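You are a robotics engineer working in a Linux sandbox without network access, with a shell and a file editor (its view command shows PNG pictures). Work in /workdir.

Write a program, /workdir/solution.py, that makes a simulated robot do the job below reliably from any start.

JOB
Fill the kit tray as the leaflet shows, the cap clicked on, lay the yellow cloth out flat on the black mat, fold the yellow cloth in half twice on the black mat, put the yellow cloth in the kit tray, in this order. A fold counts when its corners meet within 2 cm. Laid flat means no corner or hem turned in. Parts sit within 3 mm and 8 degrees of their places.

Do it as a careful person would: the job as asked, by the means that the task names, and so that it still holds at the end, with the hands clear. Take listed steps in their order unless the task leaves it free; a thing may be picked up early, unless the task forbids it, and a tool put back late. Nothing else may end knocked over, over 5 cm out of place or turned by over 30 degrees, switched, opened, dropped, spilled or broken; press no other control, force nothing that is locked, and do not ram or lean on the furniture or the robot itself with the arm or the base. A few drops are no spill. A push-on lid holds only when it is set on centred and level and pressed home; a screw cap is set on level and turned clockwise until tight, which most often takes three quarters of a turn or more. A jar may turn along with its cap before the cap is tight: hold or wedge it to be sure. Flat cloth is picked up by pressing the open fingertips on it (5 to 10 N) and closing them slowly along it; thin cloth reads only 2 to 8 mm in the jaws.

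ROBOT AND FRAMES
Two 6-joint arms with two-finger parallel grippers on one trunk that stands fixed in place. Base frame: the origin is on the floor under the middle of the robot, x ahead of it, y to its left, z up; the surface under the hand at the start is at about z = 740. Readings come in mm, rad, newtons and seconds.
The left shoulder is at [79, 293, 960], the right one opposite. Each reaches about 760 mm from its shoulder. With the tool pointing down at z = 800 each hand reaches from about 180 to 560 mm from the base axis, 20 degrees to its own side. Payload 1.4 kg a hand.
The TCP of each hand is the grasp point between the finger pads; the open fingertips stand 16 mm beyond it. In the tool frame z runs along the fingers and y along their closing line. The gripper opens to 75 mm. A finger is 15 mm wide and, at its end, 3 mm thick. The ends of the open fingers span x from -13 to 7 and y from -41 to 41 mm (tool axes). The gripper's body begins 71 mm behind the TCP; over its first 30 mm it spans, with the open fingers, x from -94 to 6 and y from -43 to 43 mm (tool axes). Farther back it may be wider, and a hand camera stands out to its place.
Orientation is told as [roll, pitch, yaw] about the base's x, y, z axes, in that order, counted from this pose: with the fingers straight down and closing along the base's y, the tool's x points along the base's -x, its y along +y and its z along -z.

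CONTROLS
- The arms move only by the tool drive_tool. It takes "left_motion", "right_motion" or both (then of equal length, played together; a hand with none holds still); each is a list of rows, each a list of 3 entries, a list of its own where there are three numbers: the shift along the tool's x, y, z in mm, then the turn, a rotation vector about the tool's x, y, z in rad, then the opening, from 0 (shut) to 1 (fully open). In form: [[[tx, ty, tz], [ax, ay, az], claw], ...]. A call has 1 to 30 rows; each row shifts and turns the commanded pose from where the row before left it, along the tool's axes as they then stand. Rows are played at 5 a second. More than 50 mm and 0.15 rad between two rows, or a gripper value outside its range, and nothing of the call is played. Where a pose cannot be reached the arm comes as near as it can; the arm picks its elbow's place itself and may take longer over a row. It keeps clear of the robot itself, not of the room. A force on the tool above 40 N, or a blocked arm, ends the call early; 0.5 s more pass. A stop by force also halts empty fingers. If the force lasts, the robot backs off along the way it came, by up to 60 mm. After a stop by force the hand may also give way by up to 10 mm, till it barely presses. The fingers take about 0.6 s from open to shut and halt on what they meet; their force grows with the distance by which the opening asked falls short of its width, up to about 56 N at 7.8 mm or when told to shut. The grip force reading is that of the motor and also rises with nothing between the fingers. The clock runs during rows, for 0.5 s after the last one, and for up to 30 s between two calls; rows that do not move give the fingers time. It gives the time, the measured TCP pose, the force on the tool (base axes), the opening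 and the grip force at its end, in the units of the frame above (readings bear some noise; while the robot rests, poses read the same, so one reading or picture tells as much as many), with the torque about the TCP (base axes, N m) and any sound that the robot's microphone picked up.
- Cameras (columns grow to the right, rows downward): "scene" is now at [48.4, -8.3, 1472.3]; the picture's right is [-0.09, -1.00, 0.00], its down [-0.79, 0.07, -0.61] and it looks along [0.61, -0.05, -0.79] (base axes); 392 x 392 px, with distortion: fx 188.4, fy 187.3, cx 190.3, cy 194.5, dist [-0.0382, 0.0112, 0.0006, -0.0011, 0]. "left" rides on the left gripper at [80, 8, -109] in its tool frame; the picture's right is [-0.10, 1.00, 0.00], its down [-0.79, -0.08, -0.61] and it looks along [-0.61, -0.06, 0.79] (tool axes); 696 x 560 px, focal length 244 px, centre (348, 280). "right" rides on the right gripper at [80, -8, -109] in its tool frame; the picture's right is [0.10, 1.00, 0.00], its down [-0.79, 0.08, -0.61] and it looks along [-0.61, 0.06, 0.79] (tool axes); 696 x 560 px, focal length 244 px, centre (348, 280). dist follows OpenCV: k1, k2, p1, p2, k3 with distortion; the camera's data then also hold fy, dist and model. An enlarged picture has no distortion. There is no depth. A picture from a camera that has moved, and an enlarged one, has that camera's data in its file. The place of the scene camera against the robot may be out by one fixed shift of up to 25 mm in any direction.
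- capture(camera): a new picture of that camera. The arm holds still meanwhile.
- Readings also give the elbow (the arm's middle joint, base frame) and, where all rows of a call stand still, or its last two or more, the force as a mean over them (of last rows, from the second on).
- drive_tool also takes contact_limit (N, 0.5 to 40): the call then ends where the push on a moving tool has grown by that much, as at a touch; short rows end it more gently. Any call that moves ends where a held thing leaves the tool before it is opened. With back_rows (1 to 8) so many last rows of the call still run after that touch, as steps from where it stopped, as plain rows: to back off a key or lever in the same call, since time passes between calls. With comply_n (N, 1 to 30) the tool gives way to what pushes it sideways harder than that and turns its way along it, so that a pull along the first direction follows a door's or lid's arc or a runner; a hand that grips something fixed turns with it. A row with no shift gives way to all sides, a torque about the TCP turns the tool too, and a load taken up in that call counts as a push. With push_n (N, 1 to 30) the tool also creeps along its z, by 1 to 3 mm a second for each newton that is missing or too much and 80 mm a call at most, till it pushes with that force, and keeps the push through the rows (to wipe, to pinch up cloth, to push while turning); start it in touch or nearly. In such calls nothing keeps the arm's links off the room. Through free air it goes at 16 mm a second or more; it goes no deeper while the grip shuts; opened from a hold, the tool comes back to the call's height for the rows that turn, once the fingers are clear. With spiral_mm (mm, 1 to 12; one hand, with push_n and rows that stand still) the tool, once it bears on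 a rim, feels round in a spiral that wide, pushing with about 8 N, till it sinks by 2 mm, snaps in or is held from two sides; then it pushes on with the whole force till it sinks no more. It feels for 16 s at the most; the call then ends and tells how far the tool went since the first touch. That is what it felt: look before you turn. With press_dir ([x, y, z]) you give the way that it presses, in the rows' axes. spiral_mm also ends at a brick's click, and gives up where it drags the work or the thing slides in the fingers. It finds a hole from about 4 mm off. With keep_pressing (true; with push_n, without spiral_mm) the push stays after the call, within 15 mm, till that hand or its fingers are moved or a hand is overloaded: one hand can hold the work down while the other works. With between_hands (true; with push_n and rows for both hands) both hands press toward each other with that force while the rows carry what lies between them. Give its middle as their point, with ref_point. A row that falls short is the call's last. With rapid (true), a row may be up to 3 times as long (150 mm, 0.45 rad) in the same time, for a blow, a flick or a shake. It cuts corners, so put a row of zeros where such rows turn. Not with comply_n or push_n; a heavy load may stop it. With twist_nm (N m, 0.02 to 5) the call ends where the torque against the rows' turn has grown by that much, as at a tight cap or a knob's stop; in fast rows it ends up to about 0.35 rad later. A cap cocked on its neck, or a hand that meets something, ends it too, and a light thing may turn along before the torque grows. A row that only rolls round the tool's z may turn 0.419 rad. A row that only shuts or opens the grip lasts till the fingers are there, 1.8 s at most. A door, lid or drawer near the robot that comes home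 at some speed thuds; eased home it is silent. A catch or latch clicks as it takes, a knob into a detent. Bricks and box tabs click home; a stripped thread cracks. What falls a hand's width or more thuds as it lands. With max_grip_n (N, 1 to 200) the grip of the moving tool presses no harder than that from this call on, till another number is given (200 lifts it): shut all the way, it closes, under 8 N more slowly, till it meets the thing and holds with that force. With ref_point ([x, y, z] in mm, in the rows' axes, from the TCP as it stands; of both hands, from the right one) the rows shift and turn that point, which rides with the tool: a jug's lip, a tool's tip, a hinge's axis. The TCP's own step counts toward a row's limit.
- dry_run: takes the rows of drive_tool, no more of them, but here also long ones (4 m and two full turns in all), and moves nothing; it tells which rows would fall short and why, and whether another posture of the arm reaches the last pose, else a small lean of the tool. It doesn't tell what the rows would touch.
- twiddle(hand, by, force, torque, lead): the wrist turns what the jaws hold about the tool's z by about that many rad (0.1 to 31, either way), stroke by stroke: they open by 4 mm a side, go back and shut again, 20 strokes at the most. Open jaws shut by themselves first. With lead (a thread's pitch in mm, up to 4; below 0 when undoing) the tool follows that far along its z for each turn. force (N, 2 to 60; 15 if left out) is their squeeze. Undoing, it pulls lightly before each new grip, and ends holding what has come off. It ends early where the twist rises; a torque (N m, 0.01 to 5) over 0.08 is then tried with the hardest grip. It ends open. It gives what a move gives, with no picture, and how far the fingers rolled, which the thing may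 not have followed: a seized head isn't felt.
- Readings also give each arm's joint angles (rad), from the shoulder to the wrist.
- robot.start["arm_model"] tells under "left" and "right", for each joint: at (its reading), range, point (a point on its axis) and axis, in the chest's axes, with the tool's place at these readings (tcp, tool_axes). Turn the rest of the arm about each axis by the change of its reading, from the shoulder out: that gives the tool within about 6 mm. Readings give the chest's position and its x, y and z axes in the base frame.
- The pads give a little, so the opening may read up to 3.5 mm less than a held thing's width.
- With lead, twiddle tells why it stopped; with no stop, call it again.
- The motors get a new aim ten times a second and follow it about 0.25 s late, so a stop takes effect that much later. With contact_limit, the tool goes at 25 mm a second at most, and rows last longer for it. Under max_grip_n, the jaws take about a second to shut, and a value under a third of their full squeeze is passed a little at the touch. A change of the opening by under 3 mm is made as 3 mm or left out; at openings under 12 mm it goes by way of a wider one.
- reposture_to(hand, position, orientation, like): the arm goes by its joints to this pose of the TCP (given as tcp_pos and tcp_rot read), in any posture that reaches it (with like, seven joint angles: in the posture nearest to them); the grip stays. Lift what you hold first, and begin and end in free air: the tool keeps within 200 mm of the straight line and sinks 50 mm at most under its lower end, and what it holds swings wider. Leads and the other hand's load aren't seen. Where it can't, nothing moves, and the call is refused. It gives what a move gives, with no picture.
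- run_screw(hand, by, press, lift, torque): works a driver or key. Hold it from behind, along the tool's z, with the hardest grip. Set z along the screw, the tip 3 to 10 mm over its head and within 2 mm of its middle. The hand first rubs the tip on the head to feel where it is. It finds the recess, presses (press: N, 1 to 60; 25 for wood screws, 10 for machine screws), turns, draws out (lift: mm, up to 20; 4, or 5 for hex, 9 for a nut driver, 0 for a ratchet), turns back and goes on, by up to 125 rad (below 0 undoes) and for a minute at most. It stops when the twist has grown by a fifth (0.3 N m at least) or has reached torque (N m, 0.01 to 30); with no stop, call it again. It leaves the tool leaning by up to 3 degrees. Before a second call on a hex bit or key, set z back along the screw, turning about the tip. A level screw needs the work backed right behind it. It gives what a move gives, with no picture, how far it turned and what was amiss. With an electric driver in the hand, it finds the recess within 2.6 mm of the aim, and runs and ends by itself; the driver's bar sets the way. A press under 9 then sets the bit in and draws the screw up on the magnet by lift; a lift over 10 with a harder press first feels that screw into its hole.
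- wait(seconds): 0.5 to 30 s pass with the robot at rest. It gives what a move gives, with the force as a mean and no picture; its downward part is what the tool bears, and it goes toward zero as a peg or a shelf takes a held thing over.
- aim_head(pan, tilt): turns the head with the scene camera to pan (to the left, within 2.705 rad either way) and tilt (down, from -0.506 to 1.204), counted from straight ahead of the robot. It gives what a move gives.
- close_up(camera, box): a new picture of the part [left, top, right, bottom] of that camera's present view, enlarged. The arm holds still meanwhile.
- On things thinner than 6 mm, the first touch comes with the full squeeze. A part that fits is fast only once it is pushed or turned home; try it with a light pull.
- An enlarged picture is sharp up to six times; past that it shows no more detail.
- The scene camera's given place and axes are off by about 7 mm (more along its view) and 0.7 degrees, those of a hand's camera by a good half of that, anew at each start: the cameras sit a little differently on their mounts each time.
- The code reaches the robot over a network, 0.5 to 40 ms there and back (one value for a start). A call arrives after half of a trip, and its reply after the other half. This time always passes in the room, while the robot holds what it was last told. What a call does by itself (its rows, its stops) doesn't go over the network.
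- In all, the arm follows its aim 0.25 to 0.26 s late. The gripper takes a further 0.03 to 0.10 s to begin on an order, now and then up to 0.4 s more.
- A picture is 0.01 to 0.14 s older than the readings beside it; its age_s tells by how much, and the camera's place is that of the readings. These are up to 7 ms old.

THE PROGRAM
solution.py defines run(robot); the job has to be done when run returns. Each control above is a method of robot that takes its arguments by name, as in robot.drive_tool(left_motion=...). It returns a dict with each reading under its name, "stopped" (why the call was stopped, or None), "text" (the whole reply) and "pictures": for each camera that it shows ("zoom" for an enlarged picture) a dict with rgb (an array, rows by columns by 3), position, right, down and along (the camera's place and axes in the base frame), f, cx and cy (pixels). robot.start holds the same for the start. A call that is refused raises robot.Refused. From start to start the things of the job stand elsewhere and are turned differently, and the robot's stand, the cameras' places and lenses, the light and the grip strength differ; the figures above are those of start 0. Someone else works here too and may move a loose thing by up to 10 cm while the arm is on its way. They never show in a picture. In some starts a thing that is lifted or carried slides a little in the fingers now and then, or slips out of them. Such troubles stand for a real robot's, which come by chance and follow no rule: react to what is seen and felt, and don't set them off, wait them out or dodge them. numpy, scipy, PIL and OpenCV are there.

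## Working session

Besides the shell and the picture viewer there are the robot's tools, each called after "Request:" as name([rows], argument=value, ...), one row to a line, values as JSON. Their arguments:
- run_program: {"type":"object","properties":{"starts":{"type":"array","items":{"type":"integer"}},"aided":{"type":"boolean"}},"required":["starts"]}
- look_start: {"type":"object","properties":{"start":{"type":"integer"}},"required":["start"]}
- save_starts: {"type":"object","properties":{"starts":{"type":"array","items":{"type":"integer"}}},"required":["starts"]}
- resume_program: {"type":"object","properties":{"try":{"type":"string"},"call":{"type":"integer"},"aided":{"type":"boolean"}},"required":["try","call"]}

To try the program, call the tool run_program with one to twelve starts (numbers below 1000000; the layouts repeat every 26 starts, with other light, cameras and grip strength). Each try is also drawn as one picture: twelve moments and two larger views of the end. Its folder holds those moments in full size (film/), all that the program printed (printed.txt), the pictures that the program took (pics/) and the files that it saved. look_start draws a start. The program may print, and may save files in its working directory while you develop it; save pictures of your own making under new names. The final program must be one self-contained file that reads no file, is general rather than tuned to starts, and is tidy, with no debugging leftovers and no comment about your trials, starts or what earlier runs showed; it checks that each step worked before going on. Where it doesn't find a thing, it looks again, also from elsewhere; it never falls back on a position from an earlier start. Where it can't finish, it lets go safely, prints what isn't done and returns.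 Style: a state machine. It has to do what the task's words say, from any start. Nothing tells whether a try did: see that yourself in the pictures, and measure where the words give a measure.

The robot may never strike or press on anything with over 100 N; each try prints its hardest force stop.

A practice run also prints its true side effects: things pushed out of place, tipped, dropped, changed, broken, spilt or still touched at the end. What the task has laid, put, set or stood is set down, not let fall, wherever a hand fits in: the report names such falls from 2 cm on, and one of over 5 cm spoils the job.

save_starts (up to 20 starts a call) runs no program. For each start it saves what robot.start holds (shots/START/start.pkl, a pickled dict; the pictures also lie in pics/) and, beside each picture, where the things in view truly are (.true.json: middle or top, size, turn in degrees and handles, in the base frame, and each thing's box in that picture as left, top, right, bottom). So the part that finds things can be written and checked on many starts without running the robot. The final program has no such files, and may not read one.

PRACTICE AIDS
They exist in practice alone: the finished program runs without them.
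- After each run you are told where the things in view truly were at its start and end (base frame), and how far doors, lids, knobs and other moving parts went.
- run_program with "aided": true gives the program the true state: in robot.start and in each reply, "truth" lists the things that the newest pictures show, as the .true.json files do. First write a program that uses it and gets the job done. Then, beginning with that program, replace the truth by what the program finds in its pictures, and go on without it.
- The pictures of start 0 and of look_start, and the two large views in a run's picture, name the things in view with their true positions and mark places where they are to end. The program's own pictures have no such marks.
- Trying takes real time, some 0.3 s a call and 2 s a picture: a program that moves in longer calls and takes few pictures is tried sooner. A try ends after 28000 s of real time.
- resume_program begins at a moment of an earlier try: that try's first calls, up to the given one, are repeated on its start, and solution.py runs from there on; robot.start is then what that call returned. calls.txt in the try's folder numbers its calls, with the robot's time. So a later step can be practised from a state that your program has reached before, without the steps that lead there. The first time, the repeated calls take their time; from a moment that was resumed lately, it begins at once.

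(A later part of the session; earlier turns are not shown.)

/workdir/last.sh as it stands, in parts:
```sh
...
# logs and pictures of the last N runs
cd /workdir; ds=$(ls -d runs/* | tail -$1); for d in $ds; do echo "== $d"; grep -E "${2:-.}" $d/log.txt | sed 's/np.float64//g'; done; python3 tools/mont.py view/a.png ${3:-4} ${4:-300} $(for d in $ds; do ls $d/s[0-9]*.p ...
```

```bash
cd /workdir; for s in 277 264; do echo "== $s"; grep -E "truth|^#|stroke" runs/180_start$s/log.txt | sed 's/np.float64//g; s/array//g; s/, /,/g; s/call [0-9]* //; s/ pairs.*//; s/  */ /g' | tail -n +5 | head -26 | cut -c1-150; done; sed -n '/^class Sheet/,$p' src/55_cloth_sight.py
```

```text
== 277
 truth [[93,69,1],[47,-158,1],[-168,-157,1],[-157,87,1]] top 17.0 open 0.95
#3 area 61060 sides [249. 251. 239. 246.] diag [357. 339.] nicks [ 0.6 0.2 15. 14.5] bulge 10.4
 stroke ((0.29),[(([-143., 69.]),([15.,19.])),(([ 48.,-160.]),([39.,13.]))])
 truth [[109,93,1],[86,-146,1],[-147,-147,2],[-145,104,1]] top 8.0 open 0.99
#4 area 64535 sides [254. 252. 250. 252.] diag [351. 360.] nicks [ 0.5 0.7 1.8 13. ] bulge 4.6
 stroke ((0.15),[(([ 73.,-134.]),([ 24.,-26.])),(([-98., 52.]),([0.,0.]))])
 truth [[113,74,1],[100,-160,1],[-122,-153,1],[-132,89,1]] top 10.0 open 0.91
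#5 area 59858 sides [245. 243. 239. 246.] diag [319. 367.] nicks [ 1.9 2.4 0.4 15.5] bulge 3.5
 truth [[122,106,1],[103,-130,1],[-134,-141,2],[-131,114,1]] top 11.0 open 0.99
#6 area 64717 sides [251. 252. 256. 250.] diag [348. 365.] nicks [ 1.3 0.7 0.4 19.8] bulge 2.7
 stroke ((0.22),[(([ 92.,-117.]),([ 30.,-30.])),(([-82., 57.]),([0.,0.]))])
 truth [[131,84,1],[125,-150,1],[-108,-149,1],[-113,94,1]] top 11.0 open 0.91
#7 area 60319 sides [238. 240. 249. 250.] diag [318. 371.] nicks [ 2.2 1.1 1.8 21.6] bulge 5.0
 stroke False
 truth [[124,101,1],[98,-135,1],[-141,-138,3],[-131,115,1]] top 10.0 open 1.0
#8 area 65058 sides [250. 253. 257. 251.] diag [351. 363.] nicks [ 1. 0.2 0.5 18.5] bulge 2.6
 stroke ((0.19),[(([ 88.,-122.]),([ 28.,-29.])),(([-83., 58.]),([0.,0.]))])
 truth [[130,78,1],[115,-153,1],[-117,-143,2],[-114,99,1]] top 12.0 open 0.93
#9 area 60101 sides [239. 241. 249. 247.] diag [317. 371.] nicks [ 2.5 0.9 1. 21.7] bulge 4.2
 stroke False
 truth [[122,108,1],[103,-128,1],[-138,-138,2],[-133,116,1]] top 11.0 open 0.99
#10 area 64946 sides [250. 252. 257. 251.] diag [349. 365.] nicks [ 1. 0.1 0.8 19.8] bulge 3.1
 stroke ((0.22),[(([ 92.,-115.]),([ 30.,-30.])),(([-81., 59.]),([0.,0.]))])
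 truth [[132,86,1],[124,-148,1],[-110,-145,1],[-115,97,1]] top 10.0 open 0.91
#11 area 60428 sides [240. 240. 248. 250.] diag [319. 370.] nicks [ 1.7 0.7 1.4 20.6] bulge 4.7
 stroke False
== 264
 truth [[-153,116,4],[66,107,1],[116,-117,1],[-141,-124,1]] top 15.0 open 0.93
#3 area 60315 sides [221. 239. 258. 253.] diag [347. 339.] nicks [19. 3.7 0.8 1.7] bulge 12.4
 truth [[-107,157,6],[110,112,1],[125,-110,1],[-129,-94,1]] top 19.0 open 0.95
#4 area 62421 sides [234. 254. 255. 253.] diag [347. 357.] nicks [20.4 0.3 0.5 3. ] bulge 9.9
 stroke ((0.08),[(([ 97.,107.]),([31.,29.])),(([-82.,-62.]),([0.,0.]))])
 truth [[-79,168,6],[153,143,1],[140,-81,1],[-110,-74,1]] top 14.0 open 0.92
#5 area 59820 sides [236. 240. 246. 248.] diag [364. 320.] nicks [18.8 1.9 0.7 0.1] bulge 7.0
 truth [[-134,132,5],[114,124,1],[125,-110,1],[-107,-93,1]] top 21.0 open 0.96
#6 area 63052 sides [256. 247. 247. 254.] diag [356. 354.] nicks [15.6 0.1 21.5 1.8] bulge 19.3
 truth [[-124,132,4],[85,70,3],[133,-117,1],[-121,-122,1]] top 25.0 open 0.95
#7 area 62094 sides [243. 266. 258. 228.] diag [337. 365.] nicks [24.1 3.4 4.7 1.6] bulge 9.0
 stroke ((0.08),[(([83.,75.]),([34.,31.])),(([-97.,-87.]),([0.,0.]))])
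 truth [[-95,140,5],[114,97,4],[144,-92,1],[-101,-102,1]] top 19.0 open 0.88
#8 area 58177 sides [244. 246. 238. 229.] diag [347. 330.] nicks [31.7 2.4 1.6 0.3] bulge 9.7
 truth [[-121,66,1],[103,122,1],[127,-121,1],[-111,-119,1]] top 22.0 open 0.92
#9 area 60036 sides [241. 225. 256. 260.] diag [365. 328.] nicks [18.9 2.1 13.3 1.4] bulge 5.0
 truth [[117,131,11],[104,-101,1],[-126,-128,1],[-113,109,1]] top 12.0 open 0.96
#10 area 62998 sides [242. 250. 256. 250.] diag [352. 353.] nicks [ 0.7 9.2 1. 19.2] bulge 8.2
 stroke ((0.22),[(([ 99.,-89.]),([ 30.,-28.])),(([-81., 79.]),([0.,0.]))])
 truth [[131,106,11],[131,-123,1],[-94,-134,1],[-97,96,1]] top 16.0 open 0.91
#11 area 59175 sides [234. 241. 250. 249.] diag [315. 371.] nicks [ 1.9 13.8 2. 22.2] bulge 14.6
 truth [[107,138,9],[102,-101,1],[-130,-121,1],[-129,116,1]] top 16.0 open 0.97
#12 area 63723 sides [253. 252. 248. 251.] diag [350. 359.] nicks [ 0.6 11.8 1.4 4.6] bulge 3.5
 stroke ((0.15),[(([-116., 110.]),([-25., 23.])),(([ 71.,-63.]),([0.,0.]))])
 truth [[87,146,9],[96,-88,1],[-143,-97,1],[-148,137,1]] top 14.0 open 0.93
#13 area 60946 sides [246. 244. 245. 246.] diag [328. 365.] nicks [ 1.4 11.5 1.8 14.6] bulge 3.6
class Sheet:
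    """The outline of the cloth as it lies, and the four-sided shape that fits it.

    Seen along the heading nearest to yaw, the corners are far left, near left, near right and far right."""

    def __init__(self, outline, yaw=0.0):
        self.outline, self.area = outline, area(outline)
        centre, _, angle = cv2.minAreaRect(outline.astype(np.float32))
        frame = Frame(centre, yaw + wrap(4 * (np.radians(angle) - yaw)) / 4)
        self.tips = (frame.local(outline) @ box_corners([1, 1]).T).argmax(0)
        lines = []
        for first, last in zip(self.tips, np.roll(self.tips, -1)):
            count = max((last - first) % len(outline), 12)
            points = outline[(first + np.arange(count // 10, count - count // 10)) % len(outline)]
            fit = cv2.fitLine(points.astype(np.float32), cv2.DIST_HUBER, 1.0, 0.01, 0.01).ravel().astype(float)
            along = fit[:2] * np.sign(fit[:2] @ (points[-1] - points[0]))
            lines.append((fit[2:] + left_of(along) * OUTLINE_BLUR, along))
        self.corners = np.array([a + u * cross2(b - a, v) / max(cross2(u, v), 0.3)
                                 for (a, u), (b, v) in zip(lines[-1:] + lines, lines)])
        self.centre = self.corners.mean(0)
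        self.edges = np.roll(self.corners, -1, 0) - self.corners
        self.sides = norm(self.edges)
        self.diagonals = norm(self.corners[:2] - self.corners[2:])
        self.frame = Frame(self.centre, heading(self.edges[2] - self.edges[0] + left_of(self.edges[1] - self.edges[3])))
        self.half = np.array([self.sides[::2].mean(), self.sides[1::2].mean()]) / 2
        self.nicks = np.array([norm(outline - corner).min() for corner in self.corners])
        misses = np.abs(np.min(cross2(unit(self.edges), outline[:, None] - self.corners), 1) + OUTLINE_BLUR)
        self.bulge = misses[(norm(outline[:, None] - self.corners) > 1.5 * self.nicks + 15).all(1)].max(initial=0)
        sharp = norm(outline[(self.tips + 10) % len(outline)] - outline[self.tips - 10]) < 16.8
        self.nicks[sharp & (self.nicks < 12)] *= 0.4

    @property
    def middle(self):
        """The point that lies deepest inside the outline."""
        outline = self.outline.astype(np.float32)
        points = (outline[::25, None] + outline[::25]).reshape(-1, 2) / 2
        return max(points.astype(float), key=lambda xy: cv2.pointPolygonTest(outline, tuple(xy), True))

    @property
    def open(self):
        """Whether it is the whole square, but for ripples and tucked corners."""
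        return np.abs(self.sides - SIDE).max() < 22 and self.area > SIDE ** 2 * 0.96 and self.nicks.max() < 36 and self.bulge < 11

    def sharp(self, smoothed):
        """Whether no corner is turned in; once the cloth has been smoothed, one may stand up a little."""
        return self.nicks.max() < 5 + 3.7 * smoothed

    def flat(self, smoothed):
        """Whether it is the whole square, with no corner or hem turned in."""
        return (self.open and self.sharp(smoothed) and np.abs(self.sides - SIDE - 2).max() < 7 + 2 * smoothed
                and np.ptp(self.diagonals) < 15 and self.bulge < 7 + 2 * smoothed)

    @property
    def quartered(self):
        """Whether it is folded twice, with the corners meeting."""
        return np.abs(self.half - 65).max() < 12 and 14000 < self.area < 20500 and self.nicks.max() < 13

    @property
    def packed(self):
        """Whether it still has the size of that pad, allowing for the sag that it gets in being carried."""
        return 12000 < self.area < 20500
```

```bash
cd /workdir; grep -n "def plan_wiping" -A62 src/61_spreading.py | cut -d- -f2- ; python3 - <<'E'
import cv2,glob,numpy as np
F=[glob.glob(f'/workdir/runs/180_start{s}/s{k:02d}_*.png')[0] for s,k in ((277,3),(277,4),(277,6),(277,7),(264,4),(264,6),(264,10),(264,12))]
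ims=[cv2.resize(cv2.imread(f),(400,400)) for f in F]
cv2.imwrite('/workdir/view/a.png',np.vstack([np.hstack(ims[:4]),np.hstack(ims[4:])]))
E
```

```text
331:    def plan_wiping(self, sheet):
        """A stroke out over the corner that is turned in the most, while the other hand holds the cloth down; or None."""
        k = sheet.nicks.argmax()
        corner, inward = sheet.corners[k], unit(sheet.centre - sheet.corners[k])
        strokes = ((corner + inward * np.array([[sheet.nicks[k] + 24], [pin]]), corner + inward * np.array([[2], [pin]]))
                   for pin in (290, 250, 210, 170))
        return next(filter(None, itertools.starmap(self.plan_stroke, strokes)), None)

    def plan_smoothing(self, sheet, place, margin):
        """A stroke on two opposite corners that squares the cloth up and takes it towards the place, or None.

        It goes no farther than to bring the corners this far inside the mat, since cloth ripples where it is pushed."""
        turn = np.clip(wrap(4 * (place.yaw - sheet.frame.yaw)) / 4, -0.25, 0.25)
        for share in np.linspace(0, 1, 11):
            frame = Frame(sheet.centre + (place.xy - sheet.centre) * share, sheet.frame.yaw + turn * share)
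            aims = frame.world(sheet.frame.local(sheet.corners))
            if (np.abs(self.rig.mat.local(aims)) < MAT_HALF - margin).all():
                break
        inward = unit(sheet.centre - sheet.corners)
        for k, depth in itertools.product(np.argsort(sheet.diagonals), (20, 45, 80, 105)):
            stretch = max(SIDE * 2 ** 0.5 + 6 - sheet.diagonals[k], 0) / 2 * (k == sheet.diagonals.argmin())
            plan = self.plan_stroke((sheet.corners + inward * depth)[k::2], (aims + unit(frame.xy - aims) * (depth - stretch))[k::2])
            if plan is not None:
                return plan
        return None
```

View /workdir/view/a.png

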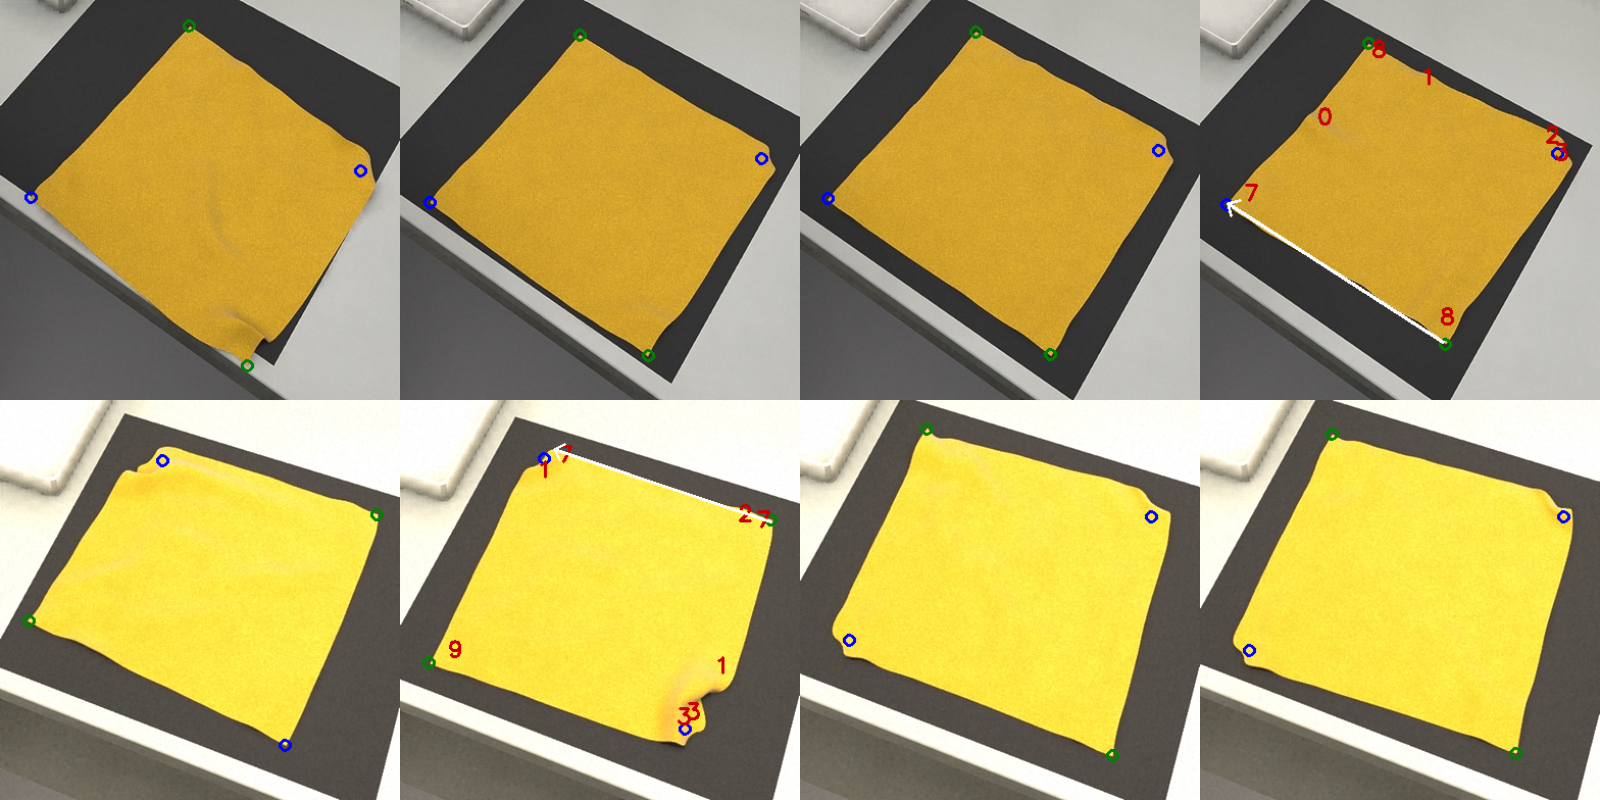

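```bash
cd /workdir; grep -n -E "brush" runs/180_start269/log.txt | head -3; awk '/brush set_down/{c++} c==1' runs/180_start269/log.txt | head -3; grep -n "def pick" -A42 src/59_parts.py | cut -d- -f2-; awk '$2>=186 && $2<=200 && /drive|repos/' runs/180_start269/spy.txt | cut -c1-200
```

```text
51:brush set_down right tilt 0.6 [502. -36. 740.]
52:   sight brush [6.9 6.7 0.1]
54:TROUBLE the brush was not picked up
brush set_down right tilt 0.6 [502. -36. 740.]
   sight brush [6.9 6.7 0.1]
   gap 23.9 miss [-15.3  -4.7 -26.5]
87:    def pick(self, hold):
        """True if the hand has lifted the part."""
        rig, arm, part, axes = self.rig, hold.arm, hold.part, hold.axes
        back, opening = axes[:, 2] * self.STAND_OFF, (2 * part.radius + 22) / FULL_GAP
        rig.park(rig.other(arm))
        rig.swing({arm: rig.joint_path(arm, [(hold.pose[0] + hold.offset - back, axes)])[0]}, claws={arm: opening})
        pose = self.sight(hold)
        log('   sight', part.name, pose and (pose[0] - hold.pose[0]).round(1))
        if pose is None or norm(pose[0] - hold.pose[0]) > 20 or pose[1] @ hold.pose[1] < 0.97:
            return False
        position = pose[0] + hold.offset
        position = next((position - axes[:, 2] * short for short in (0, 3) if arm.reach((position - axes[:, 2] * short, axes), 0.03) is not None),
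                        position - axes[:, 2] * 6)
        rig.line(arm, (position - back * 0.7, axes), (position - back * 0.2, axes), step=12)
        rig.line(arm, (position, axes), step=7)
        rig.settle(arm, within=3)
        rig.grip({arm: 0}, 7, max_grip_n=30)
        hand = arm.pose
        log('   gap', arm.gap, 'miss', (hand[0] - position).round(1))
        self.part = part
        if abs(arm.gap - 2 * part.radius + 1) > 4:
            self.release(arm)
            return False
        self.bench.put(part, None)
        self.take_in(arm, ((pose[0] - hand[0]) @ hand[1] * [1, 0, 1], unit(pose[1] @ hand[1] * [1, 0, 1])))
        return rig.shift(arm, UP * 25, step=8)

    def take_in(self, arm, inside):
        """Note the part's pose in the tool's axes."""
        self.inside, arm.load = inside, self.part.balls(*inside)

    def held(self, hand):
        return hand[0] + hand[1] @ self.inside[0], hand[1] @ self.inside[1]

    def hand_for(self, axes, pose):
        """The hand's pose, with about these axes, that brings the held part to this pose."""
        axis = axes @ self.inside[1]
        axes = rot(unit(np.cross(axis, pose[1])) * np.arccos(np.clip(axis @ pose[1], -1, 1))) @ axes
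        return pose[0] - axes @ self.inside[0], axes

    def measure(self, arm, part):
        """See how the part sits in the fingers; gives the picture, or None if the part is not there."""
        view = self.rig.hand_zoom(arm, part.hull(*self.held(arm.pose)), 20)
165 188.1 drive_tool {'right_motion': 29}   [[635.5, -96.8, 878.4], 42.0, [3.9, 1.3, 0.8]]
167 190.1 drive_tool {'right_motion': 6}   [[671.2, -82.1, 827.3], 42.0, [-13.7, -5.1, 0.0]]
168 191.0 drive_tool {'right_motion': 2}   [[678.7, -80.6, 814.9], 42.0, [-8.7, -3.4, 1.2]]
169 191.8 drive_tool {'right_motion': 1}   [[676.8, -79.8, 817.3], 42.0, [-13.7, -5.7, 0.1]]
170 192.5 drive_tool {'right_motion': 1}   [[679.3, -77.9, 815.6], 42.0, [-17.4, -7.4, -1.6]]
171 193.7 drive_tool {'right_motion': 7, 'max_grip_n': 30} stopped in row 1 (right hand): the force on the tool passed its limit at 40 N (the readings are from after the stop); the commanded pose is n
172 195.0 drive_tool {'right_motion': 1}  stops so far: 1, the hardest at 40 N [[669.5, -80.7, 794.0], 16.2, [1.2, 0.6, 0.7]]
173 196.5 drive_tool {'right_motion': 4, 'max_grip_n': 200}  stops so far: 1, the hardest at 40 N [[668.0, -79.9, 794.0], 40.2, [-3.7, -1.6, -1.2]]
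174 198.5 drive_tool {'right_motion': 6}  stops so far: 1, the hardest at 40 N [[636.8, -90.4, 864.8], 40.2, [0.8, 0.8, 1.5]]
175 199.2 reposture_to {'hand': 'left', 'position': [150.89990037249993, 500.19993871113735, 1005.6998623682466], 'orientation': [0.00499989131850298, -0.0770009972907677, 1.1469995649567966], 'like':
176 199.9 reposture_to {'hand': 'right', 'position': [636.7987070671262, -90.40024964986014, 864.8001117918882], 'orientation': [-0.004998938538225889, -0.7400035307991829, 0.2840006570069723], 'like'
```

```bash
cd /workdir; sed -n 1,215p src/61_spreading.py | grep -v '^\s*$' | cut -c1-190
```

```text
# ---------------------------------------------------------------- laying the cloth out
HANG = 290.0                                # from this height the cloth hangs free
class Grab:
    """Two corners of the cloth's outline, and how likely they are the two ends of one of its hems.
    A hem is as long as a side, the more nearly so the less crumpled the cloth is, and it is evenly lit up to its
    edge where a fold is shaded."""
    def __init__(self, outline, left, right, view):
        self.left, self.right = left, right
        self.chord = norm(left.xy - right.xy)
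        self.line = (left.xy - right.xy) / self.chord
        arc = min((np.roll(outline, -a.index, 0)[:(b.index - a.index) % len(outline)] for a, b in ((left, right), (right, left))), key=len)
        pixels = np.array([view.project(at(arc + left_of(unit(np.gradient(arc, axis=0))) * depth, 3))[15:-15] for depth in (4, 14)])
        steps = np.abs(np.diff(np.log(sample(view.gray, pixels) + 1), axis=0))[0, view.sees(pixels).all(0)]
        shading = (steps.sum() + 0.5) / (len(steps) + 5)
        self.leeway = np.interp(area(outline) / SIDE ** 2, [0.6, 0.8], [70, 15])
        misfit = max(abs(len(arc) - SIDE - 2) - 9, 0) / self.leeway
        self.worth = expit((266 - self.chord) / 3) * expit(0.65 * np.log(left.belief * right.belief) - np.log(shading + 0.01) - misfit - 2.3)
        self.sense = 1 if cross2(self.line, outline.mean(0) - right.xy) > 0 else -1       # the hands move away from the cloth
    def shifted(self, shift):
        """The same pair, if the cloth lay elsewhere."""
        grab = copy.deepcopy(self)
        grab.left.xy, grab.right.xy = self.left.xy + shift, self.right.xy + shift
        return grab
    def matches(self, ends):
        """Whether it takes the cloth at these two points."""
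        return norm(np.array([[self.left.xy], [self.right.xy]]) - ends).min(0).max() < 40
class Lane:
    """A way to lay the hanging cloth at a place: the hands come down along a run, from a start that may lie aside.
    If it begins beyond the bench's front edge, that edge opens whatever is turned under at the trailing hem."""
    def __init__(self, place, sense, run, aside=0.0, combs=False):
        self.place, self.sense, self.run, self.aside, self.combs, self.cost = place, sense, run, aside, combs, np.inf
    def paths(self, arms, span):
        run, lift = self.run, 15 * (self.sense > 0)
        backs, heights = np.array([run, run, run - 30, run - 90, 50, 0]), (HANG, 195 + lift, 165 + lift, 140, 35, 15)
        middles = np.c_[self.sense * (SIDE / 2 - 9 - backs), np.sign(self.aside) * np.maximum(abs(self.aside) + backs - run, 0)]
        return {arm: [at(self.place.world(middle + [0, arm.side * span / 2]), height) for middle, height in zip(middles, heights)]
                for arm in arms}
class SpreadHands(ClothHands):
    """Lifts the cloth by its corners until it hangs free, and lays it down again while drawing it along."""
    OPENING = 42.0
    HEM_SPAN = SIDE - 2 * OPENING - 12      # between the fingertips, when they hold the two ends of a hem
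    SINGLE = 3.1                            # a pinch of one layer reads less than this
    def __init__(self, rig, bench):
        super().__init__(rig, bench)
        self.lanes, self.hints, self.tried = None, [], []
    def free(self, points, margin=8.0):
        """Whether cloth that lies at these points keeps off what stands on the bench."""
        return all((np.abs(frame.local(points)) > half + margin).any(-1).all() for frame, half, _ in self.rig.obstacles.values())
    def lift_paths(self, ends, place, span):
        """Paths from the two ends of the held edge up and round, to span apart over the place; and the turn."""
        held = Frame(ends.mean(0), heading(ends[0] - ends[1]) - np.pi / 2)
        turn, widths = wrap(place.yaw - held.yaw), np.interp(range(6), [-1, 1], [norm(ends[0] - ends[1]), span])
        frames = [Frame(held.xy + (place.xy - held.xy) * share, held.yaw + turn * share) for share in np.linspace(0, 1, 6)]
        return {arm: [at(frame.world([0, arm.side * width / 2]), height)
                      for frame, width, height in zip(frames, widths, (80, 200, 260, 280, HANG, HANG))] for arm in self.rig.arms}, turn
    def lane_cost(self, lane):
        """How awkward a lane is for the hands; inf if they cannot go along it."""
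        paths, place = lane.paths(self.rig.arms, self.HEM_SPAN), lane.place
        if min(path[0][0] for path in paths.values()) < BEAM_FRONT + (18 if lane.combs else 45):
            return np.inf
        self.adopt(dict.fromkeys(paths, (place.yaw, hand_axes(place.yaw, 0.3))))
        swept = place.world(np.stack(grid(-lane.sense * np.arange(130, lane.run - 90, 20), np.arange(-125, 126, 25)), -1))
        return (self.carry_cost(paths, 0.0, level=True) + 0.2 * (lane.run < 290) + 0.4 * (not self.free(swept))
                + 0.5 * (not lane.combs) + abs(lane.aside) / 300 + max(abs(self.rig.mat.local(place.xy)[1] + 0.23 * lane.aside) - 44, 0) / 50)
    def find_lanes(self):
        """The lanes to those places on the mat where the hands can go on to fold the cloth, best first."""
        mat, arms, lanes = self.rig.mat, self.rig.arms, []
        for x, y in zip(*grid([-20, 0, 20], [-38, -20, 0, 20, 38])):
            places = [Frame(mat.world([x, y]), yaw) for yaw in mat.yaw + np.arange(-1, 2) * np.pi / 2 if abs(yaw) < 1]
            plans = [self.plan({arm: place.world([0, arm.side * (SIDE / 2 - 12)]) for arm in arms}, dict.fromkeys(arms, place.axes[0]))
                     for place in places]
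            if not any(plans) or not self.free(polygon_samples(places[0].world(box_corners([SIDE / 2] * 2)), 8, 0)[0]):
                continue
            over = (Lane(Frame(places[0].xy, mat.yaw), 1, x + SIDE / 2 - 9 - BENCH_EDGE + beyond, aside, True)
                    for beyond in (26, 14) for aside in (0, 30, 60, -60, 90, -90, 120, -120))
            options = [Lane(place, sense, run) for place in places for sense in (1, -1) for run in (330, 280)]
            for lane in options + list(itertools.islice((lane for lane in over if self.lane_cost(lane) < np.inf), 1)):
                lane.cost = self.lane_cost(lane) + min(plan[0] for plan in plans if plan) + 0.1 * np.hypot(x / 20, y / 38)
                lanes.append(lane)
        return sorted((lane for lane in lanes if lane.cost < np.inf), key=lambda lane: lane.cost)
    def corners_of(self, sheet, views):
        """The corners of the cloth's outline, with what the last move tells about them."""
        corners = [corner for corner in find_corners(sheet.outline, views) if self.rig.mat.local(corner.xy)[0] > -MAT_HALF[0] - 22]
        for corner, (xy, odds) in itertools.product(corners, self.hints):
            xy = sheet.outline[(sheet.outline @ xy).argmax()] if norm(xy) < 2 else xy
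            if norm(corner.xy - xy) < 30:
                corner.belief = odds * corner.belief / (1 + (odds - 1) * corner.belief)
        return corners
    def grabs_of(self, sheet, corners, view):
        """The pairs of corners, the most promising first.
        A pair that was tried just now counts for less. A tucked corner is to trail, and over the bench's edge at best."""
        grabs = [Grab(sheet.outline, a, b, view) for a, b in itertools.permutations(corners, 2)
                 if norm(a.xy - b.xy) > 150 and unit(a.xy - b.xy)[1] > -0.5]
        for grab in grabs:
            grab.worth *= 0.4 ** sum(grab.matches(ends) for ends in self.tried) / self.rig.varied(1.0) ** 2
            if sheet.open:
                nicks = [sheet.nicks[norm(sheet.corners - corner.xy).argmin()] for corner in (grab.left, grab.right)]
                grab.worth *= np.interp(nicks, [4, 12], [1, 0.35]).prod() * (0.5 if grab.sense < 0 and self.lanes[0].combs else 1)
        return sorted(grabs, key=lambda grab: -grab.worth)
    def make_room(self, tip, spot, line):
        """The cost, the left hand's axes while it holds the cloth at tip, and the right hand's way to pinch at spot; or None."""
        left, right = self.rig.arms
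        axes, *holding = self.carry_axes(left, tip, 0.0, False)
        costs, yaws, pinches = self.postures(right, spot, line, 0.6, [-1])
        best = cheapest_pair([(0.2 * holding[0], holding[1]), (costs, right.balls(tcp_for(at(spot), pinches), pinches))])
        return best and (best[0], axes[best[1][0]], (yaws[best[1][1]], pinches[best[1][1]]))
    def lane_for(self, ends, sense, span):
        """The cost and the lane for laying the cloth that the hands hold at these ends, or None."""
        for lane in [lane for lane in self.lanes if lane.sense == sense][:16]:
            lift, turn = self.lift_paths(ends, lane.place, span)
            if (self.carry_cost(lane.paths(self.rig.arms, span), turn, level=True) < 2.5
                    and self.carry_cost(lift, np.linspace(0, turn, 6)) < 2.5):
                return lane.cost + 0.1 * turn ** 2, lane
        return None
    def plan_grab(self, grab):
        """The cost, the spots and the hands' ways for laying the cloth by these two corners, or None."""
        left, right = self.rig.arms
        spots = {arm: corner.xy + corner.inward * 16 - arm.side * grab.line * self.OPENING / 2
                 for arm, corner in ((left, grab.left), (right, grab.right))}
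        first = self.plan({left: spots[left]}, {left: grab.line}, 0.6, {left: -1})
        if first is None:
            return None
        self.adopt(first[1])
        taut = grab.line * np.clip(grab.chord - 205, 0, self.OPENING) / 2
        ends = np.array([spots[left] - taut, spots[right] + taut])
        second = self.make_room(at(ends[0], 12), ends[1], grab.line)
        if second is None:
            return None
        self.adopt({right: second[2]})
        lane = self.lane_for(ends, grab.sense, max(norm(ends[0] - ends[1]), self.HEM_SPAN))
        return lane and (first[0] + second[0] + lane[0], spots, first[1] | {right: second[2]})
    def best_grab(self, grabs):
        """The most promising of the pairs that the hands can take, with its plan; or None."""
        best = (0.0, None)
        for grab in grabs[:14]:
            plan = grab.worth > best[0] and self.plan_grab(grab)
            if plan and grab.worth / (1 + 0.15 * plan[0]) > best[0]:
                best = (grab.worth / (1 + 0.15 * plan[0]), (grab, *plan[1:]))
        return best[1]
    def take_pair(self, grab, spots, ways):
        """Pinch one corner, lean that hand out of the way and pinch the other; True if both hold."""
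        rig, (left, right) = self.rig, self.rig.arms
        axes = ways[right][1]
        places = (tcp_for(at(spots[right] - grab.line * 110 + [ahead, 0], 150), axes) for ahead in (0, 40, 80))
        aside = next((right.reach((place, axes)) for place in places if rig.allows(right, place, axes[None], 0.1, 25)), None)
        self.approach({left: spots[left]}, ways, self.OPENING, None if aside is None else {right: aside})
        if not self.take(left, spots[left], -grab.left.inward, self.OPENING, within=grab.leeway + 22):
            return False
        give = np.r_[grab.line, 0] * -np.clip(grab.chord - 205, 0, self.OPENING) / 2
        tip, spot, upright = at(self.tip(left)[:2], 12), spots[right] - give[:2] * 0.6, left.goal
        room = self.make_room(tip + give, spot, grab.line)
        if room is not None:
            self.follow({left: [(tcp_for(tip, room[1]), room[1])]})
            self.approach({right: spot}, {right: room[2]}, self.OPENING)
            if self.take(right, spot, -grab.right.inward, self.OPENING, give, grab.leeway + 22):
                return True
            rig.park(right)
            self.follow({left: [upright]})
        log('   room', room is not None)
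        self.spread({left: grab.line}, self.OPENING)
        return False
    def lay_by_pair(self, grab, spots, ways):
        """True if the cloth was lifted by both corners and laid on the mat."""
        rig, (left, right) = self.rig, self.rig.arms
        self.tried.append(np.array([grab.left.xy, grab.right.xy]))
        if not self.take_pair(grab, spots, ways):
            return False
        self.hints, self.tried = [], []
        ends = np.array([self.tip(arm)[:2] for arm in rig.arms])
        span = max(norm(ends[0] - ends[1]), self.HEM_SPAN + 2 * self.OPENING - sum(self.bite.values()))
        found = self.lane_for(ends, grab.sense, span) or self.lane_for(ends, -grab.sense, span)
        if found is None:
            return False
        lane = found[1]
        place, sense = lane.place, lane.sense
        lift, turn = self.lift_paths(ends, place, span)
        log('   gaps', left.gap, right.gap, 'width', round(norm(ends[0] - ends[1])), 'span', round(span), 'turn', round(turn, 2), 'lane', rig.mat.local(place.xy), round(place.yaw, 2), (lane.
        self.carry({arm: path[:1] for arm, path in lift.items()})
        self.carry({arm: path[1:] for arm, path in lift.items()}, turn)
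        paths = lane.paths(rig.arms, span)
        self.carry({arm: path[:1] for arm, path in paths.items()})
        self.carry({arm: path[1:] for arm, path in paths.items()}, level=True)
        kept, odds = self.holds(*spots), [2.0 if arm.gap < self.SINGLE else 0.4 for arm in rig.arms]
        self.spread({arm: place.axes[1] * arm.side for arm in spots}, self.OPENING)
```

```bash
cd /workdir && cat src/80_job.py
```

```text
# ---------------------------------------------------------------- the job, as a state machine

class Job:
    """Each state is a method that does one step, checks it, and names the next state."""

    STEPS = 110             # how many steps the job may take
    PATIENCE = 12           # how many of them may go wrong in a row

    def __init__(self, robot):
        self.rig = Rig(robot)
        self.bench = self.parts = self.cloth = self.home = self.stand = None
        self.sheet = self.fold = self.facing = self.nick = None
        self.troubles = self.clearings = self.halvings = self.stalls = 0
        self.widest, self.towed = 0.0, False
        self.begin("flatten")

    def run(self, state="calibrate"):
        reason = "it takes too many steps"
        for _ in range(self.STEPS):
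            log('STATE', state, self.rig.reply["clock"], round(time.process_time()), round(time.time() - G.setdefault('t0', time.time())))
            try:
                following = getattr(self, state)()
                self.troubles *= state in ("survey", "flatten")
            except Exception as trouble:
                log('TROUBLE', trouble, *([] if isinstance(trouble, Trouble) else [__import__('traceback').format_exc()[-600:]]))
                following, self.troubles = "survey" if self.bench else "calibrate", self.troubles + 1
                self.rig.variety += 0.3
                    self.let_go()
                if self.troubles >= self.PATIENCE:
                    reason = trouble
                    break
            state = following
            if state == "done":
                return
            self.let_go()
        print(f"Stopped in the step '{state}', as {reason}. Not done: {', '.join(self.left_to_do())}.")

    def left_to_do(self):
        steps = [f"putting the {part.name} in its place" for part in PARTS if not (self.bench and self.bench.seated(part))]
        steps += ["laying the cloth out flat", "folding it twice"] * (self.stage == "flatten")
        return steps + ["putting the cloth in the tray"]

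    def let_go(self):
        """Set down what the hands hold, and take them out of the way."""
        rig = self.rig
        if self.cloth is not None:
            self.cloth.let_go()
        for arm in rig.arms:
            arm.relax()
            if len(arm.load) and not (arm.gap > 12 and self.parts.put_aside(arm)):
                self.parts.release(arm)
        rig.park(*rig.arms)

    def calibrate(self):
        rig = self.rig
        rig.park(*rig.arms)
        rig.locate_mat()
        for arm in rig.arms:
            rig.locate_fingers(arm)
            rig.calibrate(arm)
            rig.park(arm)
        self.bench = Bench(rig)
        self.parts, self.cloth = PartHands(rig, self.bench), FoldHands(rig, self.bench)
        return "survey"

    def survey(self):
        """Look where the tray and the loose parts are now."""
        bench = self.bench
        self.rig.park(*self.rig.arms)
        if not bench.look_at_tray() or not bench.look_at_cloth():
            raise Trouble("the tray or the cloth is not in view")
        bench.check_seats()
        missing = bench.look_for([part for part in PARTS if not bench.seated(part)])
        if missing and self.troubles and self.clearings < 2:
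            return "clear"
        if missing:
            raise Trouble(f"the {missing[0].name} is not in view")
        loose = [part for part in PARTS if not bench.seated(part)]
        if not loose:
            if self.home and bench.tray.is_at(self.home):
                self.home = None
            return self.stage if bench.tray.is_at(self.tray_place()) else "place_tray"
        if self.crowded(loose[0]) and self.clearings < 2:
            return "clear"
        return "fetch_tray" if max(self.parts.seat_cost(part, bench.tray) for part in loose) > 0.65 else "fill"

    def crowded(self, part):
        """Whether the cloth lies so near the part that a finger would catch it."""
        xy = self.bench.poses[part][0][:2]
        return cv2.pointPolygonTest(self.bench.cloth.astype(np.float32), tuple(xy), True) > -part.radius - 8

    def clear(self):
        """Draw the cloth away from a part that it may hide, or from the one that is to be picked up next."""
        bench, mat = self.bench, self.rig.mat
        self.clearings += 1
        if all(part in bench.poses for part in PARTS):
            xy = next(bench.poses[part][0][:2] for part in PARTS if not bench.seated(part))
        else:
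            xy = bench.cloth.mean(0) + np.array([100, -100]) @ mat.axes
        plan = self.cloth.plan_clearing(xy); log('   clear', xy, bool(plan))
        if plan is not None:
            self.cloth.shove(*plan)
        return "survey"

    def slide_tray(self, drag):
        """Move one part out of the tray's way or, if there is none, slide the tray; True in that case."""
        bench, parts = self.bench, self.parts
        if drag.cost == np.inf:
            raise Trouble("no hand can slide the tray")
        for part in PARTS:
            if not bench.seated(part) and drag.sweeps(part, bench.poses[part][0][:2]):
                spots = parts.free_spots(part)
                spots = spots[~drag.sweeps(part, spots) & (np.abs(drag.target.local(spots)) > Tray.HALF + 60).any(-1)]
                self.move_part(*parts.plan_relay(part, spots, drag.target.seat(part))[1:], parts.set_down)
                return False
        if not drag.run():
            raise Trouble("the tray did not follow the hand")
        bench.move_tray(drag.target)
        return True

    def move_part(self, source, target, finish):
        if source is None:
            raise Trouble("no hand can take a part where it has to go")
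        log(source.part.name, finish.__name__, source.arm.name, 'tilt', round(np.arccos(-source.axes[2, 2]), 2), target.pose[0].round()); G['arm'] = source.arm
        if not self.parts.pick(source):
            raise Trouble(f"the {source.part.name} was not picked up")
        if not finish(target):
            raise Trouble(f"the {source.part.name} did not get to its place")
        self.rig.variety = 0.0

    def fetch_tray(self):
        """Slide the tray along the bench until the hands reach its holes with ease."""
        rig, tray = self.rig, self.bench.tray
        self.home = self.home or tray
        options = []
        obstacles, rig.obstacles = rig.obstacles, {}
        for offset in np.stack(grid([0, -25], np.arange(-240, 241, 40)), -1):
            target = Tray(tray.xy + offset @ rig.mat.axes, tray.yaw)
            if rig.mat.local(target.hull())[:, 1].max() < 460:
                cost = max(self.parts.seat_cost(part, target) for part in PARTS)
                options.append((cost + norm(offset) / 1000 + 0.1 * (offset[0] != 0), target))
        rig.obstacles = obstacles
        target = min(options, key=lambda option: option[0])[1]
        log('fetch', rig.mat.local(target.xy) - rig.mat.local(tray.xy))
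        if norm(target.xy - tray.xy) < 1:
            return "fill"
        self.slide_tray(Drag(rig, self.bench, target))
        return "survey"

    def fill(self):
        """Put the next part in its place, or nearer to it."""
        bench, parts = self.bench, self.parts
        part, *others = [part for part in PARTS if not bench.seated(part)]
        cost, *holds = parts.plan(part, bench.poses[part], bench.seat(part), 40)
        if cost > 0.85:
            relay_cost, *relay = parts.plan_relay(part, parts.free_spots(part), bench.seat(part))
            log('relay', cost, relay_cost)
            if min(cost, relay_cost) == np.inf and others:
                # Another part stands in the hand's way: the nearest goes first.
                place = bench.poses[part][0]
                other = min(others, key=lambda other: norm(bench.poses[other][0] - place))
                spots = parts.free_spots(other)
                relay_cost, *relay = parts.plan_relay(other, spots[norm(spots - place[:2]) > 280], bench.tray.seat(other))
            if relay_cost < cost - 0.1:
                self.move_part(*relay, parts.set_down)
                return "survey"
        self.move_part(*holds, parts.insert)
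        return "survey"

    def off_mat(self, tray):
        mat = self.rig.mat
        overlap = MAT_HALF[1] + 25 - mat.local(tray.hull())[:, 1].min()
        return tray if overlap < 35 else Tray(tray.xy + mat.axes[1] * overlap, tray.yaw)

    def tray_place(self):
        """Where the filled tray is to stand: where it was found, but off the mat and in reach until the cloth is in it."""
        home = self.home or self.bench.tray
        return home if self.stage == "inspect" else self.stand or self.off_mat(home)

    def place_tray(self):
        self.home = self.home or self.bench.tray
        self.slide_tray(Drag(self.rig, self.bench, self.tray_place()))
        return "survey"

    def look_at_cloth(self, height, yaw):
        self.rig.park(*self.rig.arms)
        if not self.bench.look_at_cloth(height, closely=True):
            raise Trouble("the cloth is not in view")
        self.sheet, self.cloth.untouched = Sheet(self.bench.cloth, yaw), True
        SHOW(self.sheet, name=self.stage)
        return self.sheet

    def begin(self, stage):
        """Go on to a stage of the cloth's handling, which is taken up again after a trouble."""
        self.stage, self.strokes, self.misses = stage, 0, 0
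        return stage

    def on_mat(self, sheet):
        return (np.abs(self.rig.mat.local(sheet.corners)) < MAT_HALF - 1).all()

    def flatten(self):
        """Choose by the cloth's outline what it needs next to lie flat on the mat."""
        hands, sheet = self.cloth, self.look_at_cloth(3, self.rig.mat.yaw)
        hands.lanes = hands.lanes or hands.find_lanes()
        gained = sheet.area > self.widest + 2500 or sheet.open
        self.widest, self.stalls = max(sheet.area, self.widest - 1500), 0 if gained else self.stalls + 1
        self.rig.variety = 0.0 if gained else min(self.rig.variety + 0.15, 1.0)
        if (np.abs(self.bench.tray.bed.local(sheet.outline.mean(0))) < 95).all():
            return "take_out"
        if sheet.flat(self.strokes > 0) and self.on_mat(sheet):
            return "halve"
        return "smooth" if sheet.open and self.strokes < 4 and not self.towed else "lay_out"

    def smooth(self):
        """Wipe the corners out, square the cloth up and bring it on to the mat, as long as that helps."""
        hands, sheet, smoothed = self.cloth, self.sheet, self.strokes > 0
        nick = np.maximum(sheet.nicks - 4, 0).sum()
        helps = not smoothed or sheet.sharp(smoothed) or nick < self.nick - 2.5
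        self.strokes, self.nick = self.strokes + 1, nick
        margin = SIDE if sheet.flat(smoothed) and self.on_mat(sheet) else 9
        plan = helps and (not sheet.sharp(smoothed) and hands.plan_wiping(sheet) or hands.plan_smoothing(sheet, hands.lanes[0].place, margin))
        log('   stroke', plan and (round(plan[0], 2), [(self.rig.mat.local(t[0]).round(), (t[-1] - t[0]).round()) for t in plan[1].values()]))
        if not plan:
            return "lay_out"
        hands.hints, hands.tried = [], []
        hands.shove(*plan[1:])
        return "flatten"

    def lay_out(self):
        """Lift the cloth by two of its corners, or by one, and lay it out again."""
        hands, sheet = self.cloth, self.sheet
        self.strokes = 0
        if sheet.packed and self.facing is not None or self.stalls > 2 and sheet.area < 0.56 * SIDE ** 2:
            return "crumple"
        corners = hands.corners_of(sheet, self.bench.views)
        grabs = hands.grabs_of(sheet, corners, self.bench.views[0])
        plan = hands.best_grab(grabs)
        worth, best = plan[0].worth if plan else 0.0, grabs[0].worth if grabs else 0.0
        SHOW2(corners, grabs, plan)
        far = worth < 0.86 * best and best > 0.2 and not self.towed
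        drawing = far and sheet.area > 0.75 * SIDE ** 2 and hands.plan_drawing(sheet, grabs[0])
        towing = far and not drawing and not sheet.open and worth < 0.6 * best and hands.plan_tow(grabs[0])
        self.towed = bool(drawing or towing)
        if drawing:
            log('   draw', [(self.rig.mat.local(t[0]).round(), (t[-1] - t[0]).round()) for t in drawing[1].values()], 'cpu', round(time.process_time()))
            hands.hints, hands.tried = [], []
            hands.shove(*drawing[1:])
            return "flatten"
        if towing:
            held = hands.tow(*towing)
        elif worth > 0.1:
            held = hands.lay_by_pair(*plan)
        else:
            beliefs = self.rig.varied([corner.belief for corner in corners])
            trailing = next(filter(None, (hands.plan_trail(corners[i]) for i in np.argsort(-beliefs))), None)
            held = hands.trail(*trailing) if trailing else hands.fetch(sheet.middle)
        if not held:
            raise Trouble("the cloth was not held by its corners")
        return "flatten"

    def crumple(self):
        """Lift doubled cloth by its middle and set it down again, which parts its corners."""
        self.widest, self.facing = 0.0, None
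        self.cloth.hints, self.cloth.tried = [], []
        if not self.cloth.fetch(self.sheet.middle):
            raise Trouble("the cloth was not held by its middle")
        return "flatten"

    def take_out(self):
        """Bring cloth that lies badly in the tray back on to the mat."""
        bed = self.bench.tray.bed
        del self.rig.obstacles["bed"]
        if not self.cloth.fetch(bed.world(np.clip(bed.local(self.sheet.middle), -50, 50))):
            raise Trouble("the cloth did not come out of the tray")
        return "survey"

    def halve(self):
        """Make the first fold."""
        plan = self.cloth.plan_halving(self.sheet.corners, self.bench.tray.bed)
        if plan is None:
            return "smooth" if self.strokes < 4 else "lay_out"
        self.fold = plan[-1]
        log('   halve', self.rig.mat.local(self.fold.hem.loose).round(), self.fold.hem.along.round(2), self.fold.arm.name, 'turn', round(plan[2], 2))
        self.halvings += 1
        if not self.cloth.halve(*plan, leeway=8 + 1.5 * self.halvings):
            raise Trouble("the cloth was not held on its middle line")
        return "quarter"

    def quarter(self):
        """Make the second fold."""
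        hem = self.fold.hem
        if not self.cloth.quarter(self.fold):
            raise Trouble("the second fold did not take both layers")
        self.facing = heading(hem.along)
        return self.begin("pack")

    def pack(self):
        """Check the folds, and put the cloth in the tray or shove it to where it can be gripped for that."""
        hands, sheet = self.cloth, self.look_at_cloth(5, self.facing)
        if not sheet.quartered or not self.on_mat(sheet) or self.strokes > 14:
            return self.begin("flatten")
        if not self.bench.look_at_tray():
            raise Trouble("the tray is not in view")
        self.strokes, self.facing = self.strokes + 1, sheet.frame.yaw
        ends, bed = self.fold.hem.pad()[1], self.bench.tray.bed
        plan = hands.plan_packing(sheet.frame, sheet.corners, ends, bed)
        self.misses = self.misses + 1 if plan is None else 0
        if (self.misses % 4 if plan is None else plan.cost > 0.5 + 0.3 * self.strokes):
            found = hands.plan_shove(sheet.frame, ends, bed)
            log('   shove', plan and round(plan.cost, 2), found and (round(found[0], 2), self.rig.mat.local(found[1].xy), round(wrap(found[1].yaw - sheet.frame.yaw), 2), [a.name for a in found[2][0]]))
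            if found is not None:
                self.facing = found[1].yaw
                hands.shove(*found[2])
                return "pack"
        if plan is None:
            return "turn_tray"
        self.home = self.home or self.bench.tray
        if hands.deliver(plan):
            self.begin("inspect")
        return "survey"

    def turn_tray(self):
        """Find how the tray has to stand for a hand to lay the folded cloth in it."""
        bench, tray, options = self.bench, self.bench.tray, []
        for nearer, turn in zip(*grid([40, 120], np.arange(-3, 5) * 0.45)):
            stand = self.off_mat(Tray(tray.xy - self.rig.mat.axes[0] * nearer, tray.yaw + turn))
            if Drag(self.rig, bench, stand).cost < np.inf:
                bench.move_tray(stand)
                found = self.cloth.plan_shove(self.sheet.frame, self.fold.hem.pad()[1], stand.bed)
                bench.move_tray(tray)
                options += [(found[0] + 0.3 * abs(turn) + nearer / 400, stand)] if found else []
        if not options:
            self.begin("flatten")
            raise Trouble("no hand can lay the folded cloth in the tray")
        self.stand = min(options, key=lambda option: option[0])[1]; log('   stand', [(round(c, 2), s.xy.round(), round(s.yaw - tray.yaw, 2)) for c, s in options])
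        return "place_tray"

    def inspect(self):
        """Check that the cloth lies folded in the tray."""
        bed = self.bench.tray.bed
        sheet = self.look_at_cloth(9, bed.yaw)
        log('   bed', bed.local(sheet.corners).round().tolist(), np.abs(bed.local(sheet.outline)).max(0).round())
        return "done" if sheet.packed and (np.abs(bed.local(sheet.outline)) < 102).all() else self.begin("flatten")
```

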